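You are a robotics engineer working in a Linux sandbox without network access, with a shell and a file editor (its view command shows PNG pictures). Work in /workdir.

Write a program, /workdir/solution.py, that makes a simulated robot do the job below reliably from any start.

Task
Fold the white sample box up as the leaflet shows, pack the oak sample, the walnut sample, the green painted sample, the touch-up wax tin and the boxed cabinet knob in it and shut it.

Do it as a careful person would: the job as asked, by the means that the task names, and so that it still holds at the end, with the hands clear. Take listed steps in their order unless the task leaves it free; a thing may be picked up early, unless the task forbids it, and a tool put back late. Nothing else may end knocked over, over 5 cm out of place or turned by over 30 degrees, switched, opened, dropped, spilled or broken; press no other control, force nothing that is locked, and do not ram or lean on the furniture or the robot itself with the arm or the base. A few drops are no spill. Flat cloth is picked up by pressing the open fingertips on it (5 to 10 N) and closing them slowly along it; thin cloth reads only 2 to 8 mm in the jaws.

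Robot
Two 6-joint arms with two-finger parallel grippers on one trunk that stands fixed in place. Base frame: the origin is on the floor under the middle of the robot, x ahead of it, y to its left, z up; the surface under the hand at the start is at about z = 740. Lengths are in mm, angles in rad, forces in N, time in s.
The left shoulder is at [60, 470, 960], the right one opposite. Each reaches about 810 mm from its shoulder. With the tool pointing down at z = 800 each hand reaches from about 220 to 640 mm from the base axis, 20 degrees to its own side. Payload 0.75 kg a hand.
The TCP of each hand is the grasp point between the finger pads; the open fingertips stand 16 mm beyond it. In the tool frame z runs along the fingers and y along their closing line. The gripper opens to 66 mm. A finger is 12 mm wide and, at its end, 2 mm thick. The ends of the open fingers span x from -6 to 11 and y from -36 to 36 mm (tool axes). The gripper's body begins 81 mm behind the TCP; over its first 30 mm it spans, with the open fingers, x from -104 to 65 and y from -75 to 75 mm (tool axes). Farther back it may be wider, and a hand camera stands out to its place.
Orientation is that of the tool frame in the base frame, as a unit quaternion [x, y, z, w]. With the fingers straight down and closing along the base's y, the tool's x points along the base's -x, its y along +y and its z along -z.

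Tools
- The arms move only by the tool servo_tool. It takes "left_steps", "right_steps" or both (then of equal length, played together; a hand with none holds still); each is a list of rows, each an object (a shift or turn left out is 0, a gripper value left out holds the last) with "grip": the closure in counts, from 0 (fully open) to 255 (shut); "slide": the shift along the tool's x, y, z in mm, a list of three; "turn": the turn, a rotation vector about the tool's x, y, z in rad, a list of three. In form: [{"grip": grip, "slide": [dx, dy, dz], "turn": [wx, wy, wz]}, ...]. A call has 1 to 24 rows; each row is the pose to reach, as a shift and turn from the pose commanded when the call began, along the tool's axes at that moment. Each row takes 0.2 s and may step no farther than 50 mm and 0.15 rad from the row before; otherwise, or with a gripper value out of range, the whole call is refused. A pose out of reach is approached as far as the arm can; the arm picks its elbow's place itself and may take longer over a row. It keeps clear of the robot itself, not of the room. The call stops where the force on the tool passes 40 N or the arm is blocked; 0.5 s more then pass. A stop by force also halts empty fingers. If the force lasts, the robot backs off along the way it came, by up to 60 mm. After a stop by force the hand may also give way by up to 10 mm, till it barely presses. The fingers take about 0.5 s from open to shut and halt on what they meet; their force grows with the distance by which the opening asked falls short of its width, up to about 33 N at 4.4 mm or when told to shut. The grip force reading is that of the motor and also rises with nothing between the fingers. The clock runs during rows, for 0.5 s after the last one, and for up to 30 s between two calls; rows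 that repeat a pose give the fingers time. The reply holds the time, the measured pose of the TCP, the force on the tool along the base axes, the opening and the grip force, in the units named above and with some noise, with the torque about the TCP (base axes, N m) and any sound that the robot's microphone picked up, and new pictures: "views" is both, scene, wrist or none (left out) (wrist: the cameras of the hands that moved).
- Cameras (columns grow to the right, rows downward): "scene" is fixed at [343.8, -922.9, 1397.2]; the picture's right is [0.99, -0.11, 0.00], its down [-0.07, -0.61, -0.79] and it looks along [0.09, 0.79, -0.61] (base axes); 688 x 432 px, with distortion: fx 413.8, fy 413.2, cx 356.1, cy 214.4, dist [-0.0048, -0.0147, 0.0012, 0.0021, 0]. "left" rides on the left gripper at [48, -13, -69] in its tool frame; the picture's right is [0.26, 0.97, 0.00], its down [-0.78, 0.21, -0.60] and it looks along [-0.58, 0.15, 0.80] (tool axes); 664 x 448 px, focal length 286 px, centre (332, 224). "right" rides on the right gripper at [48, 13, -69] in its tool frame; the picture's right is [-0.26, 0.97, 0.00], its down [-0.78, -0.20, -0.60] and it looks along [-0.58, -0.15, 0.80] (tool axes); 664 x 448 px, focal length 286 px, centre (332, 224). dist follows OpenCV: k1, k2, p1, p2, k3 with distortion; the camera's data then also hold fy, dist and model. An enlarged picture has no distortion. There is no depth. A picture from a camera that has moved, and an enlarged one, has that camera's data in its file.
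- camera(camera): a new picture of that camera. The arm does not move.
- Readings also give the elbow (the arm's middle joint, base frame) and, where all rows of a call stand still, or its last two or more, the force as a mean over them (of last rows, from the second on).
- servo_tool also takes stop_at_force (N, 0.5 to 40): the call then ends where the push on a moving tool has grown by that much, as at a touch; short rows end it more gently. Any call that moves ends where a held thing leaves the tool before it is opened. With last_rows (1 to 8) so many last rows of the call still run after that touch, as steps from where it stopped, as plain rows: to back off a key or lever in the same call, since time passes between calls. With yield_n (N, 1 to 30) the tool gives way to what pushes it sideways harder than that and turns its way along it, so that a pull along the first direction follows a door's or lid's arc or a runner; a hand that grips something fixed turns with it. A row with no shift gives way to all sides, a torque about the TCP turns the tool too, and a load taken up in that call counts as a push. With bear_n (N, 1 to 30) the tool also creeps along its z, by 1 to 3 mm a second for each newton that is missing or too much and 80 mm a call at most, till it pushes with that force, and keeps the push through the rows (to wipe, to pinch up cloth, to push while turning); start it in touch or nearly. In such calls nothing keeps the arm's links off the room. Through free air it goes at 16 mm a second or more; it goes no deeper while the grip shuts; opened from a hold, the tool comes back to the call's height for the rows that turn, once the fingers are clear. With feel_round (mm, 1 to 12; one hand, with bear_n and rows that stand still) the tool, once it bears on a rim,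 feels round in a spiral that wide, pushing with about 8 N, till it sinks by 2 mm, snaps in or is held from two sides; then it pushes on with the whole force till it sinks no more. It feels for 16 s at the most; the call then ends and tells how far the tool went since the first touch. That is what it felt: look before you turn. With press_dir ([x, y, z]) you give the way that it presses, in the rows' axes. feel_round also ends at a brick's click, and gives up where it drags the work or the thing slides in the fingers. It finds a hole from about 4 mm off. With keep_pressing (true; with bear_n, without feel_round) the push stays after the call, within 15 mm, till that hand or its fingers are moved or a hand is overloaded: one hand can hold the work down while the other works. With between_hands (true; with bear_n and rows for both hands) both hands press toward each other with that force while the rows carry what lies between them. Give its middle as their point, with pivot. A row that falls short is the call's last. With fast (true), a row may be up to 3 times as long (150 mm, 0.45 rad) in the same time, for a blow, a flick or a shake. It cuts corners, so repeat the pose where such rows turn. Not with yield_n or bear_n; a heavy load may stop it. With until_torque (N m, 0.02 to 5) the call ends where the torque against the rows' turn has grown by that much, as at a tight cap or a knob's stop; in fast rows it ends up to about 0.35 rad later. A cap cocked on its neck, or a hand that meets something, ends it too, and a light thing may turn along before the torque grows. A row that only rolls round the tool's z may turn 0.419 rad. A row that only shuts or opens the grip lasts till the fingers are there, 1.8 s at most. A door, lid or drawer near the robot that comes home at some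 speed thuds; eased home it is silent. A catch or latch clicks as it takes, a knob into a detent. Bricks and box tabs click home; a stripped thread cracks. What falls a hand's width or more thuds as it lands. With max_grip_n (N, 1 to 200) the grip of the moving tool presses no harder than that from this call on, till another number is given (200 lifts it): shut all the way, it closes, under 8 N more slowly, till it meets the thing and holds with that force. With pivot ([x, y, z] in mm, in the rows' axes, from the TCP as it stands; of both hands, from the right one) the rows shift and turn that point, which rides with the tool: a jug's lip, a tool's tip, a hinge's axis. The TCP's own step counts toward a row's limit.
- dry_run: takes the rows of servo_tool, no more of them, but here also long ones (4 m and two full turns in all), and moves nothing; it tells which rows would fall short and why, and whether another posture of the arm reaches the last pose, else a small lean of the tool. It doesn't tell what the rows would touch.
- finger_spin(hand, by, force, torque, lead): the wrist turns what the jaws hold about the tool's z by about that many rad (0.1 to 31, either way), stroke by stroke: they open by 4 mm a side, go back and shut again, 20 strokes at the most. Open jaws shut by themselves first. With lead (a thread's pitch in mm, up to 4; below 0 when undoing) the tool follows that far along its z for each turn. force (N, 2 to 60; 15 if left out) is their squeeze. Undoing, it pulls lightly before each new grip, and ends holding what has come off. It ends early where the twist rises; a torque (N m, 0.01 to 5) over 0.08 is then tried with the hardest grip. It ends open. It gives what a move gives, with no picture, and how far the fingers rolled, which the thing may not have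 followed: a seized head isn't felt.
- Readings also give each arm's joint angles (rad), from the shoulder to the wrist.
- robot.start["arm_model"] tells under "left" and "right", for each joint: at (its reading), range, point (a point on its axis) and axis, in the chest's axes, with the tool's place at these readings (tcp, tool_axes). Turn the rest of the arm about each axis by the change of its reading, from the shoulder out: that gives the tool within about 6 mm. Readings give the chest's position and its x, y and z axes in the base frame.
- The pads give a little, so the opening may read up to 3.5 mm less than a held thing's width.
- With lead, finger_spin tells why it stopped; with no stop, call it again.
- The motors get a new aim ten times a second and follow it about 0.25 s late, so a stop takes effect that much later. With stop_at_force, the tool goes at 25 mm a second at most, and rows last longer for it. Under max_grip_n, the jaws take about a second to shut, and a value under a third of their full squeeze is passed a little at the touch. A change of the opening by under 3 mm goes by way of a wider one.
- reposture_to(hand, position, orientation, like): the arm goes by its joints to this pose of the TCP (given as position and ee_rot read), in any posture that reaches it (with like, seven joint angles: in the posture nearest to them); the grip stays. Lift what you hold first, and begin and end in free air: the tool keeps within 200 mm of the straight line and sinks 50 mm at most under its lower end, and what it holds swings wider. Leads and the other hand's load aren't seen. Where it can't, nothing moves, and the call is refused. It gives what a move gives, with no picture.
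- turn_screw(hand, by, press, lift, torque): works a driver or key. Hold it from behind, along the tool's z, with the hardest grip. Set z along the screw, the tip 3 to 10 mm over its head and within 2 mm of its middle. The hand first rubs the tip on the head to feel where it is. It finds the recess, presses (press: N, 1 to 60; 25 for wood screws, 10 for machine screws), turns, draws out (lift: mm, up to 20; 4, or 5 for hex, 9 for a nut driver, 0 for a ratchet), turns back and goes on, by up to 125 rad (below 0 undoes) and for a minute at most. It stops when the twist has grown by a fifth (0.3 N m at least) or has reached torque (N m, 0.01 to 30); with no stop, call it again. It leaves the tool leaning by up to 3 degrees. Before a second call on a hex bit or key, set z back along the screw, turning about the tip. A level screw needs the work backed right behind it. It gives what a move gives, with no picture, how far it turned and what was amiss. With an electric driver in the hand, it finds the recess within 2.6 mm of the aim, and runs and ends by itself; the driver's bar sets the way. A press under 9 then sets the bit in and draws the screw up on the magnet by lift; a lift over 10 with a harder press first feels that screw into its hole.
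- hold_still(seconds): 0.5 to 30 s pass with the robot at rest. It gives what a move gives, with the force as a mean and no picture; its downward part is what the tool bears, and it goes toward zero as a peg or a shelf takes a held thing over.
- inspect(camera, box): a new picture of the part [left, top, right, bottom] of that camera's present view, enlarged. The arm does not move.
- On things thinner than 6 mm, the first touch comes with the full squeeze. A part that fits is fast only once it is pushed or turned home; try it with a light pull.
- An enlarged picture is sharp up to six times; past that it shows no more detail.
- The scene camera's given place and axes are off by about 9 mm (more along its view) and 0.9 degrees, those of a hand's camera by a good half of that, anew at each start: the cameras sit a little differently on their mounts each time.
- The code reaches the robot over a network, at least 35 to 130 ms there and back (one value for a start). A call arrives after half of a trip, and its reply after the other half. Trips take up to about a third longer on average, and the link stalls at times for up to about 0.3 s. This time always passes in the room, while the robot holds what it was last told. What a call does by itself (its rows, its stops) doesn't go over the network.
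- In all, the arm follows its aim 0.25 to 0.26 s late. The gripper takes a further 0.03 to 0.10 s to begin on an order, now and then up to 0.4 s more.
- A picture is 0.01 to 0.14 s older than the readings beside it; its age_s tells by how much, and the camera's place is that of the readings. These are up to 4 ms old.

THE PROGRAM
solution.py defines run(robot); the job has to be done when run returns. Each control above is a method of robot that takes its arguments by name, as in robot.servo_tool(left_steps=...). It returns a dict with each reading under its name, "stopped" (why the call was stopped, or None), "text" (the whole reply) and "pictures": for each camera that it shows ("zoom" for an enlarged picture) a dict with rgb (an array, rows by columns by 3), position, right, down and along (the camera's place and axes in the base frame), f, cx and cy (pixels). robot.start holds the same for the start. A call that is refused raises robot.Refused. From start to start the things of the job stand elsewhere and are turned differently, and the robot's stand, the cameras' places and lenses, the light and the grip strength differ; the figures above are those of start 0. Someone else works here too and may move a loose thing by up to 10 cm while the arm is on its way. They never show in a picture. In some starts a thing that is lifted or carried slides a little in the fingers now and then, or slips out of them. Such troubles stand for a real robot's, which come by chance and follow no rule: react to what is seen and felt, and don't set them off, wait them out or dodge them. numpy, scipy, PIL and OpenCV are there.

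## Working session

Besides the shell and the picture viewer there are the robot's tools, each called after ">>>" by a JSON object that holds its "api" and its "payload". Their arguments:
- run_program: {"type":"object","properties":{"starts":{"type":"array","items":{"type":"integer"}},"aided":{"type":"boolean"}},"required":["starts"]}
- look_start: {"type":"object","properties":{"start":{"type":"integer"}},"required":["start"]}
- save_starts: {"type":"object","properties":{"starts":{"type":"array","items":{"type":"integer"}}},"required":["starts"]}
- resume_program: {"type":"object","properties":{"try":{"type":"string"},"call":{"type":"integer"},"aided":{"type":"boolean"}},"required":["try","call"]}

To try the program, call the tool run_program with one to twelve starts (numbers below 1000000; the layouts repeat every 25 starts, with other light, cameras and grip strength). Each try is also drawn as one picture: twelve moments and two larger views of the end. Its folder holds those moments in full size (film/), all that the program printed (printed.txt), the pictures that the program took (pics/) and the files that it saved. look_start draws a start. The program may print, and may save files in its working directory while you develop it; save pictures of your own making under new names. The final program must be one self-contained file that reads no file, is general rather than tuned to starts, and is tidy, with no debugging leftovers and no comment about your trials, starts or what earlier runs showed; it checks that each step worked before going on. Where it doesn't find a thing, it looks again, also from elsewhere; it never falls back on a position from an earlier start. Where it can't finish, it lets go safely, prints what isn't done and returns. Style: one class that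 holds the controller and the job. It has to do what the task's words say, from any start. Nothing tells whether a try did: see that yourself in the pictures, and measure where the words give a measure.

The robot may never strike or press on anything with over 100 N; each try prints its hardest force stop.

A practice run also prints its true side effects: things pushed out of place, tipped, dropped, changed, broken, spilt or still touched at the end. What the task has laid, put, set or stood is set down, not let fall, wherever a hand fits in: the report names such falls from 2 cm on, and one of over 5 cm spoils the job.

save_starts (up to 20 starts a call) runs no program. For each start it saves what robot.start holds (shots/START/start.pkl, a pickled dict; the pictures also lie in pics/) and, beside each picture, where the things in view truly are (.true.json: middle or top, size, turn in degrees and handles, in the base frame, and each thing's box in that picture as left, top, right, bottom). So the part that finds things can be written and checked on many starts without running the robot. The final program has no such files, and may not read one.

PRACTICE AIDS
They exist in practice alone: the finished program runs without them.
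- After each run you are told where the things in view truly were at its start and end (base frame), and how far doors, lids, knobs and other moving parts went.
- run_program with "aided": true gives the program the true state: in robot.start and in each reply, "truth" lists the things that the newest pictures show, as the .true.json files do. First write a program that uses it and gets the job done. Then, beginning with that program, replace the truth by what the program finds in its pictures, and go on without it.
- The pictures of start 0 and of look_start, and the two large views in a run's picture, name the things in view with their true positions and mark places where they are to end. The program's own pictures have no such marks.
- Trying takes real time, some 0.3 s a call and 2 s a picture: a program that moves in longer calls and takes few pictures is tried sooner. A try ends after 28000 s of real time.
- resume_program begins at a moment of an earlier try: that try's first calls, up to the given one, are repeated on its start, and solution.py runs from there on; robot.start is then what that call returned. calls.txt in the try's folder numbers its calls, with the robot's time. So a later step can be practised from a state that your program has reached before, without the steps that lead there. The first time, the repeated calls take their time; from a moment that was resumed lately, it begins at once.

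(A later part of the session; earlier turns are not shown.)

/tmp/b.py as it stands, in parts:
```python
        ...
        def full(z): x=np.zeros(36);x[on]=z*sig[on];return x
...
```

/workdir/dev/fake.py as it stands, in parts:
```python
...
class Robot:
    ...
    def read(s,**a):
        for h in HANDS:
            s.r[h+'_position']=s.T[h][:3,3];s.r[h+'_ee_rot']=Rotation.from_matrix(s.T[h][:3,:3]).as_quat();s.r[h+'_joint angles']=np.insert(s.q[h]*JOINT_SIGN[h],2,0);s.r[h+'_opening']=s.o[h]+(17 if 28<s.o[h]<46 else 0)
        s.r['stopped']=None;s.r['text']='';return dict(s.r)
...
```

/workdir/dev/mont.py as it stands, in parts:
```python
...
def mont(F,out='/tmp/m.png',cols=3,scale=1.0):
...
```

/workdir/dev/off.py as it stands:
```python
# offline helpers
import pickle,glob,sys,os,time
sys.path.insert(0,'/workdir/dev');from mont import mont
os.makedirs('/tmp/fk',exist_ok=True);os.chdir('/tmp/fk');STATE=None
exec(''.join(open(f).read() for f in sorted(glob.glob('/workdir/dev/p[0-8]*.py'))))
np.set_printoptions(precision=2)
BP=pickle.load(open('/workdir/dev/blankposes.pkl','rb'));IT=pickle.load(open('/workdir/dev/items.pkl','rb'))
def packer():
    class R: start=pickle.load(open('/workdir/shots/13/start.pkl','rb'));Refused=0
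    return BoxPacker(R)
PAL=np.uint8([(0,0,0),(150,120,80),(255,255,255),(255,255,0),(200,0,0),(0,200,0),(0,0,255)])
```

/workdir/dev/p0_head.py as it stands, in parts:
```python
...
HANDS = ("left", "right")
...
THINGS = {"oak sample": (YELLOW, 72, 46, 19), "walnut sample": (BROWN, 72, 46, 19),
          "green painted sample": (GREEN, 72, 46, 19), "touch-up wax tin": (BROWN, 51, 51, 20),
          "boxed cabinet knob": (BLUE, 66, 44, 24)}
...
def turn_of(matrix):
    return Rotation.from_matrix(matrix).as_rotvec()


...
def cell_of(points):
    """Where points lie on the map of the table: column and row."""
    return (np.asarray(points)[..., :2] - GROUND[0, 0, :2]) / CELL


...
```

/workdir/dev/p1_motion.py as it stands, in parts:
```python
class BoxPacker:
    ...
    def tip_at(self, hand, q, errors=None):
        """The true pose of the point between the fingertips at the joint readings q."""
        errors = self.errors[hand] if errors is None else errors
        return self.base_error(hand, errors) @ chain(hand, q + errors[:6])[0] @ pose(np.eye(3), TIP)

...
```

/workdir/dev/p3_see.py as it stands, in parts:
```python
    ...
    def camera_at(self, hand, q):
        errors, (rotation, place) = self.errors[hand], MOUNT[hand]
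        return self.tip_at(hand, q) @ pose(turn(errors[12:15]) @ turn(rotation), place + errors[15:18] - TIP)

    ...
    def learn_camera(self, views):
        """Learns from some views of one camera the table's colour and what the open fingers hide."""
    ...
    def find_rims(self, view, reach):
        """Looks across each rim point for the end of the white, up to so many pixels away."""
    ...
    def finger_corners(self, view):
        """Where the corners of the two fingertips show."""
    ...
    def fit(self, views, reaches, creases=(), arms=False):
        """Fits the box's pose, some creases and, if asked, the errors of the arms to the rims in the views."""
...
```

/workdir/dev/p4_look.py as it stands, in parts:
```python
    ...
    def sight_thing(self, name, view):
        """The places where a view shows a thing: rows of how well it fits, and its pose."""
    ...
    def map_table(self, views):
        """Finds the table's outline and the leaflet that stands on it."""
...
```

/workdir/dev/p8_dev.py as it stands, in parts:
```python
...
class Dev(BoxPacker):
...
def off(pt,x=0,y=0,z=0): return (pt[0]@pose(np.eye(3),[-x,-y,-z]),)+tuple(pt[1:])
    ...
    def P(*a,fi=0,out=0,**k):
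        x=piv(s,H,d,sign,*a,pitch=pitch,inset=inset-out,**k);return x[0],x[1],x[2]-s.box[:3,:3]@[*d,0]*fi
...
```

```bash
cd /workdir; cat runs/067*/notes.txt | grep -v TEXT; cat > /tmp/a.py <<'E'
exec(open('/workdir/dev/off.py').read())
O=[]
for f in sorted(glob.glob('/workdir/runs/06[67]*/views.pkl')):
    n=int(f.split('start')[1].split('/')[0]);s=packer();V,s.box,s.errors=pickle.load(open(f,'rb'))
    for h in HANDS: s.learn_camera([v for v in V if v.hand==h]);print(n,h,s.errors[h][9:12],s.errors[h][15:])
    maps,bare,blank=s.map_table(V[:10])
    im=PAL[np.where((maps>2).any(0),maps.max(0),np.where(bare,1,maps.max(0)))].copy();cv2.polylines(im,[np.int32(cell_of(s.table))],True,(255,0,255));O.append(im[::-1])
    for k in THINGS:
        S=sorted([x for v in V[:10] for x in s.sight_thing(k,v)],key=lambda x:-x[0]);t=IT[n][k]
        print(' ',k[:5],*['%.2f:%.0f/%.0f'%(q,np.linalg.norm(T[:2,3]-t['centre'][:2]),(np.degrees(turn_of(T[:3,:3])[2])-t['yaw']+90)%180-90) for q,T in S[:7]])
mont(O,cols=5,scale=1.6)
E
python3 /tmp/a.py
```

```text
True [444.2  -7.4]
True [444.7  -7.9] (np.float64(1694.8606318307397), np.float64(1819.6031501297357)) 24
True [458.2 -90. ]
True [456.6 -90.2] (np.float64(1743.5165960645534), np.float64(1887.6919214740406)) 24
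True [ 437.7 -151. ]
True [ 437.4 -149.4] (np.float64(1630.7605886530005), np.float64(1758.6005202525275)) 24
True [450.2  42.9]
True [450.6  42.5] (np.float64(1593.983210504853), np.float64(1684.9356244503704)) 24
1 left [-0.04 -2.11  1.7 ] [-6.47  2.04  4.6 ]
1 right [0.03 2.08 0.52] [ 1.71 -4.51 -8.72]
  oak s 0.95:1/0 0.94:1/0 0.87:2/-1 0.58:7/13 0.44:18/-90 0.11:47/26
  walnu 0.97:2/1 0.58:3/-2 0.49:9/2 0.16:746/-78
  green 0.96:2/0 0.96:2/0 0.95:2/2 0.88:5/-6 0.23:35/62
  touch 0.45:4/59 0.44:754/-88 0.43:756/-28 0.35:755/74
  boxed 0.94:3/1 0.92:2/0 0.92:6/-9 0.91:3/3 0.47:13/68 0.12:41/72
10 left [-0.06  0.95  3.05] [-6.05  0.91  6.89]
10 right [ 0.05 -0.94  0.96] [1.93 1.83 6.06]
  oak s 0.96:3/-0 0.92:3/2 0.44:16/1 0.34:20/2 0.21:47/46 0.12:19/-33
  walnu 0.84:5/-9 0.81:4/-10 0.63:1/-14 0.59:5/-4 0.58:4/-8 0.43:719/-71 0.39:728/61
  green 0.96:3/-0 0.96:3/-1 0.93:4/1 0.88:6/8 0.88:5/7 0.65:4/2 0.40:16/22
  touch 0.97:5/53 0.95:5/-10 0.94:5/0 0.66:5/27 0.54:696/65 0.51:693/30 0.50:691/53
  boxed 0.90:5/-1 0.86:5/-3 0.74:7/-27 0.62:6/5 0.49:8/5 0.26:17/56
21 left [0.19 1.24 1.93] [-1.09  1.6   6.34]
21 right [-0.16 -1.23  1.16] [9.28 4.9  5.52]
  oak s 0.98:6/2 0.96:8/1 0.96:8/2 0.96:8/-1 0.95:8/0 0.94:7/-0 0.58:9/-3
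  walnu 0.89:6/-3 0.85:7/-3 0.78:8/7 0.73:11/5 0.59:7/-3 0.40:665/-44 0.39:657/-9
  green 0.95:5/1 0.94:5/-2 0.93:4/-2 0.87:6/7 0.67:5/1 0.65:5/-0 0.27:31/-71
  touch 0.97:5/5 0.96:5/-59 0.94:6/-8 0.80:10/42 0.66:5/23 0.66:5/31 0.39:645/65
  boxed 0.87:7/-5 0.84:8/-2 0.81:6/-9 0.71:12/11 0.32:37/-40 0.10:15/12
22 left [ 0.13 -1.1   0.25] [ 2.09 -1.53 -1.14]
22 right [-0.12  1.06  0.75] [ 1.05 -2.51  6.22]
  oak s 0.97:4/1 0.97:5/-1 0.96:5/-1 0.94:5/-2 0.91:7/-2 0.27:14/76
  walnu 0.95:4/-1 0.92:3/0 0.91:2/-1 0.62:3/-3 0.44:845/31 0.42:841/52 0.40:850/9
  green 0.90:5/0 0.80:5/-25 0.79:5/1 0.71:11/-43 0.57:4/10
  touch 0.98:3/-17 0.97:2/-83 0.97:2/-2 0.67:2/2 0.45:843/-61 0.44:844/-62 0.42:841/-61
  boxed 0.91:2/-0 0.90:3/-3 0.71:9/24 0.67:8/23 0.59:4/-8 0.56:2/-15 0.25:18/-39
5 left [0.09 0.33 2.11] [-6.63 -1.45  8.51]
5 right [-0.1  -0.32 -0.09] [-2.94  0.46  0.73]
  oak s 0.94:5/2 0.92:3/-1 0.91:5/-1 0.89:5/5
  walnu 0.93:3/2 0.93:2/1 0.90:3/4 0.86:3/6 0.70:6/-12 0.41:1001/83 0.40:1002/-85
  green 0.94:3/-0 0.93:3/-1 0.91:3/-2 0.91:5/-2 0.87:5/2 0.85:6/1
  touch 0.98:5/27 0.98:4/4 0.97:6/-59 0.95:5/67 0.46:984/60 0.43:1008/-46 0.42:1005/-51
  boxed 0.88:2/4 0.88:3/7 0.87:6/-0 0.76:7/-7 0.60:4/5 0.46:8/81 0.42:10/-5
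```

View /tmp/m.png

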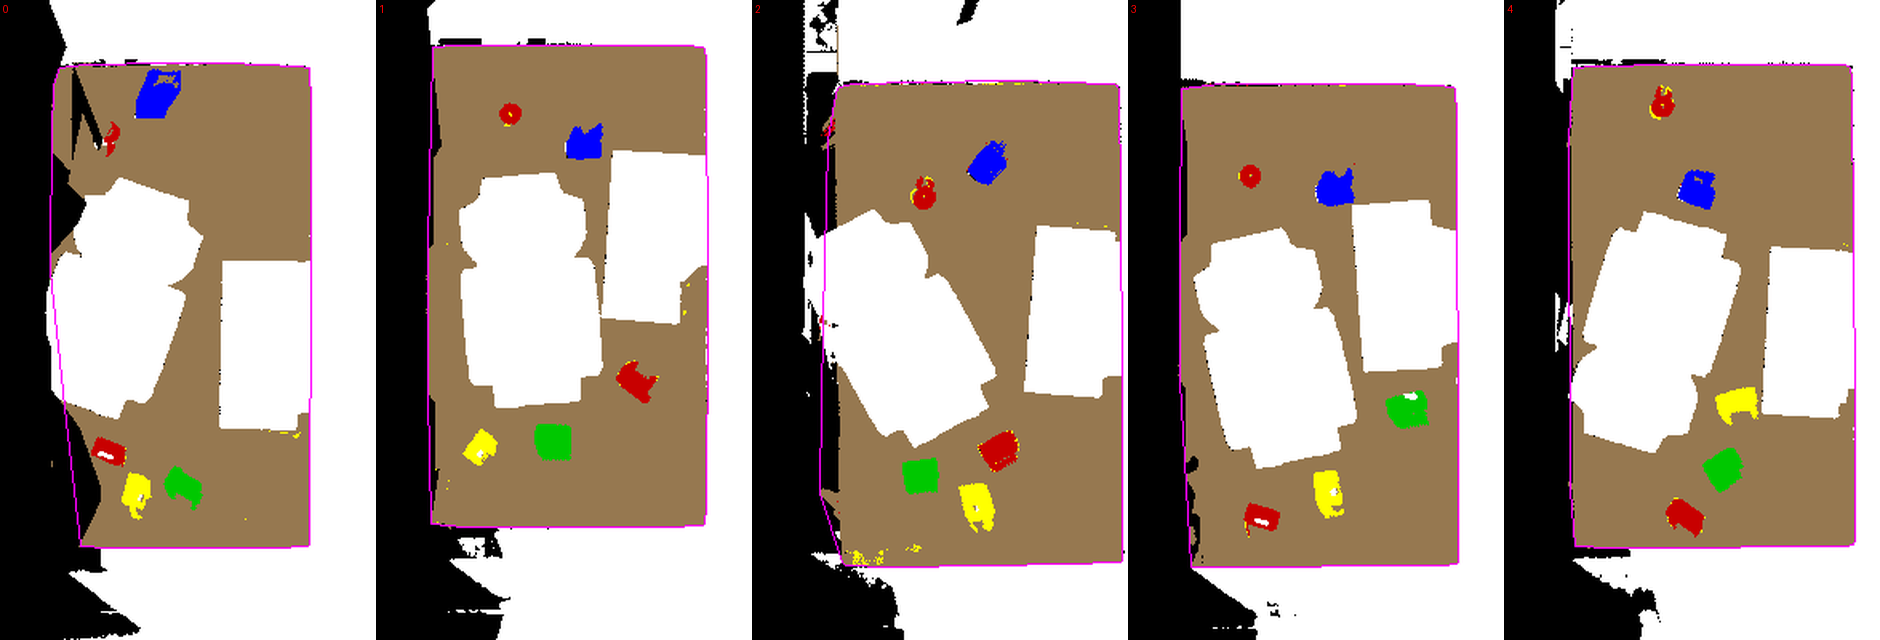

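```bash
cd /workdir; cat > /tmp/a.py <<'E'
exec(open('/workdir/dev/off.py').read())
A=[]
for f in sorted(glob.glob('/workdir/runs/06[67]*/views.pkl')):
    n=int(f.split('start')[1].split('/')[0]);s=packer();V,s.box,s.errors=pickle.load(open(f,'rb'))
    for h in HANDS: s.learn_camera([v for v in V if v.hand==h])
    s.map_table(V[:10]);print(n,'yaw err %.2f'%((np.degrees(np.arctan2(s.box[1,0],s.box[0,0])-BP[n][1])+90)%180-90),s.box[:2,3]-BP[n][0],*[np.round(max([x for v in V[:10] for x in s.sight_thing(k,v)],key=lambda x:x[0])[1][:2,3]-IT[n][k]['centre'][:2]) for k in THINGS])
    print('  rms',*['%.1f'%np.sqrt(np.mean(np.minimum(r.offsets[r.found]**2,4))) for r in [s.find_rims(v,3) for v in V]])
    E0=dict(s.errors);C={v.hand:(v,s.finger_corners(v)) for v in V[:2]}
    s.finger_corners=lambda v:np.full((2,2),1e5);s.fit(V,(4,3,3),arms=True)
    for h in HANDS:
        v,c=C[h];M=np.linalg.inv(s.tip_at(h,v.q))@s.camera_at(h,v.q);r=np.c_[(c-v.centre)/v.f,[1,1]]@M[:3,:3].T;P=M[:3,3]-r*M[2,3]/r[:,2:];A.append(P)
        print('  ',h,(s.errors[h]-E0[h])[[11,15,16,17]],P[:,:2].ravel())
print(np.mean(A,0),np.std(A,0))
E
python3 /tmp/a.py
```

```text
1 yaw err -0.00 [-1.14 -0.08] [-1.  1.] [-1.  2.] [-1.  2.] [2. 3.] [-1.  3.]
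  rms 0.6 nan 0.4 0.3 0.4 0.2 0.3 0.2 0.8 0.5 0.5 0.5 0.5 0.6 0.6 0.2 0.2 0.2 0.3 0.3 0.3 0.3
   left [-0.03 -0.01 -0.01 -0.03] [-20.96 -40.1  -21.19  46.26]
   right [ 0.01  0.    0.02 -0.08] [-24.97 -45.74 -23.54  41.28]
10 yaw err 0.02 [0.94 1.01] [2. 2.] [3. 3.] [1. 3.] [1. 4.] [1. 5.]
  rms 0.3 0.2 0.4 0.4 0.3 0.3 0.4 0.2 0.3 0.2 0.8 0.3 0.6 0.4 0.4 0.6 0.5 0.3 0.3 0.3 0.3 0.2 0.3 0.3
   left [-0.03 -0.02 -0.02 -0.03] [-20.7  -39.93 -21.11  46.46]
   right [-0.04 -0.01  0.01 -0.04] [-24.04 -46.53 -22.76  39.64]
21 yaw err 0.70 [-1.57  1.64] [4. 5.] [1. 6.] [3. 3.] [-4.  4.] [-1.  7.]
  rms 0.4 0.3 0.2 0.2 0.6 0.2 0.6 0.3 0.4 0.3 0.7 0.4 0.5 0.8 0.4 0.5 0.7 0.3 0.2 0.3 0.3 0.2 0.3 0.3
   left [-0.06 -0.01 -0.02 -0.05] [-21.66 -40.41 -22.99  46.14]
   right [-0.03 -0.01  0.01 -0.03] [-25.98 -47.31 -24.98  39.2 ]
22 yaw err 0.30 [-0.12  0.45] [3. 2.] [3. 2.] [1. 5.] [-1.  2.] [-1.  2.]
  rms 0.4 0.3 0.5 0.5 0.6 0.2 0.5 0.3 0.3 0.3 0.4 0.3 0.8 0.5 0.3 0.4 0.7 0.3 0.2 0.4 0.2 0.4 0.4 0.3
   left [-0.02 -0.02 -0.01 -0.03] [-23.65 -39.59 -23.92  47.36]
   right [-0.01 -0.01  0.01 -0.01] [-23.48 -45.37 -21.76  40.85]
5 yaw err 0.40 [-2.67  1.68] [ 5. -0.] [3. 1.] [3. 2.] [-4.  3.] [0. 2.]
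  rms 0.4 0.3 0.3 0.7 0.4 0.8 0.3 0.4 0.2 0.4 0.3 0.2 0.5 0.3 0.5 0.4 0.3 0.5 0.5 0.6 0.6 0.5 0.5 0.5
   left [-0.07 -0.01 -0.   -0.05] [-20.46 -39.6  -21.12  46.42]
   right [-0.04 -0.01  0.01 -0.05] [-22.3  -47.14 -22.15  39.99]
[[-22.82 -43.17   0.  ]
 [-22.55  43.36   0.  ]] [[1.8  3.3  0.  ]
 [1.25 3.23 0.  ]]
numpy/_core/fromnumeric.py:3860: RuntimeWarning: Mean of empty slice.
  return _methods._mean(a, axis=axis, dtype=dtype,
numpy/_core/_methods.py:144: RuntimeWarning: invalid value encountered in scalar divide
  ret = ret.dtype.type(ret / rcount)
```

```bash
cd /workdir; sed -i 's/TIP_CORNERS = .*/TIP_CORNERS = np.array([[6.0, -33, 0], [6.0, 33, 0]])/' dev/p0_head.py; sed -i "s/^    s.map_table.*//; s/^    print('  rms.*//" /tmp/a.py; python3 /tmp/a.py; sed -i 's/^A=\[\]/A=[];TIP_CORNERS[:,0]=-1/' /tmp/a.py; python3 /tmp/a.py | tail -3
```

```text
   left [-0.03 -0.01 -0.01 -0.03] [  5.63 -33.61   6.28  33.22]
   right [ 0.01  0.    0.02 -0.08] [  5.35 -33.65   5.68  33.72]
   left [-0.03 -0.02 -0.02 -0.03] [  5.52 -33.61   5.53  33.66]
   right [-0.04 -0.01  0.01 -0.04] [  4.99 -33.69   5.48  33.61]
   left [-0.06 -0.01 -0.02 -0.05] [  6.42 -33.64   6.29  32.93]
   right [-0.03 -0.01  0.01 -0.03] [  5.52 -33.18   6.1   33.6 ]
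   left [-0.02 -0.02 -0.01 -0.03] [  5.67 -33.42   6.02  33.62]
   right [-0.01 -0.01  0.01 -0.01] [  5.18 -33.18   5.67  33.88]
   left [-0.07 -0.01 -0.   -0.05] [  5.97 -33.65   6.1   33.32]
   right [-0.04 -0.01  0.01 -0.05] [  5.7  -34.09   4.94  34.1 ]
[[  5.59 -33.57   0.  ]
 [  5.81  33.57   0.  ]] [[0.38 0.25 0.  ]
 [0.41 0.32 0.  ]]
[[ -5.99 -33.93   0.  ]
 [ -5.94  34.01  -0.  ]] [[2.27 0.6  0.  ]
 [2.27 0.67 0.  ]]
```

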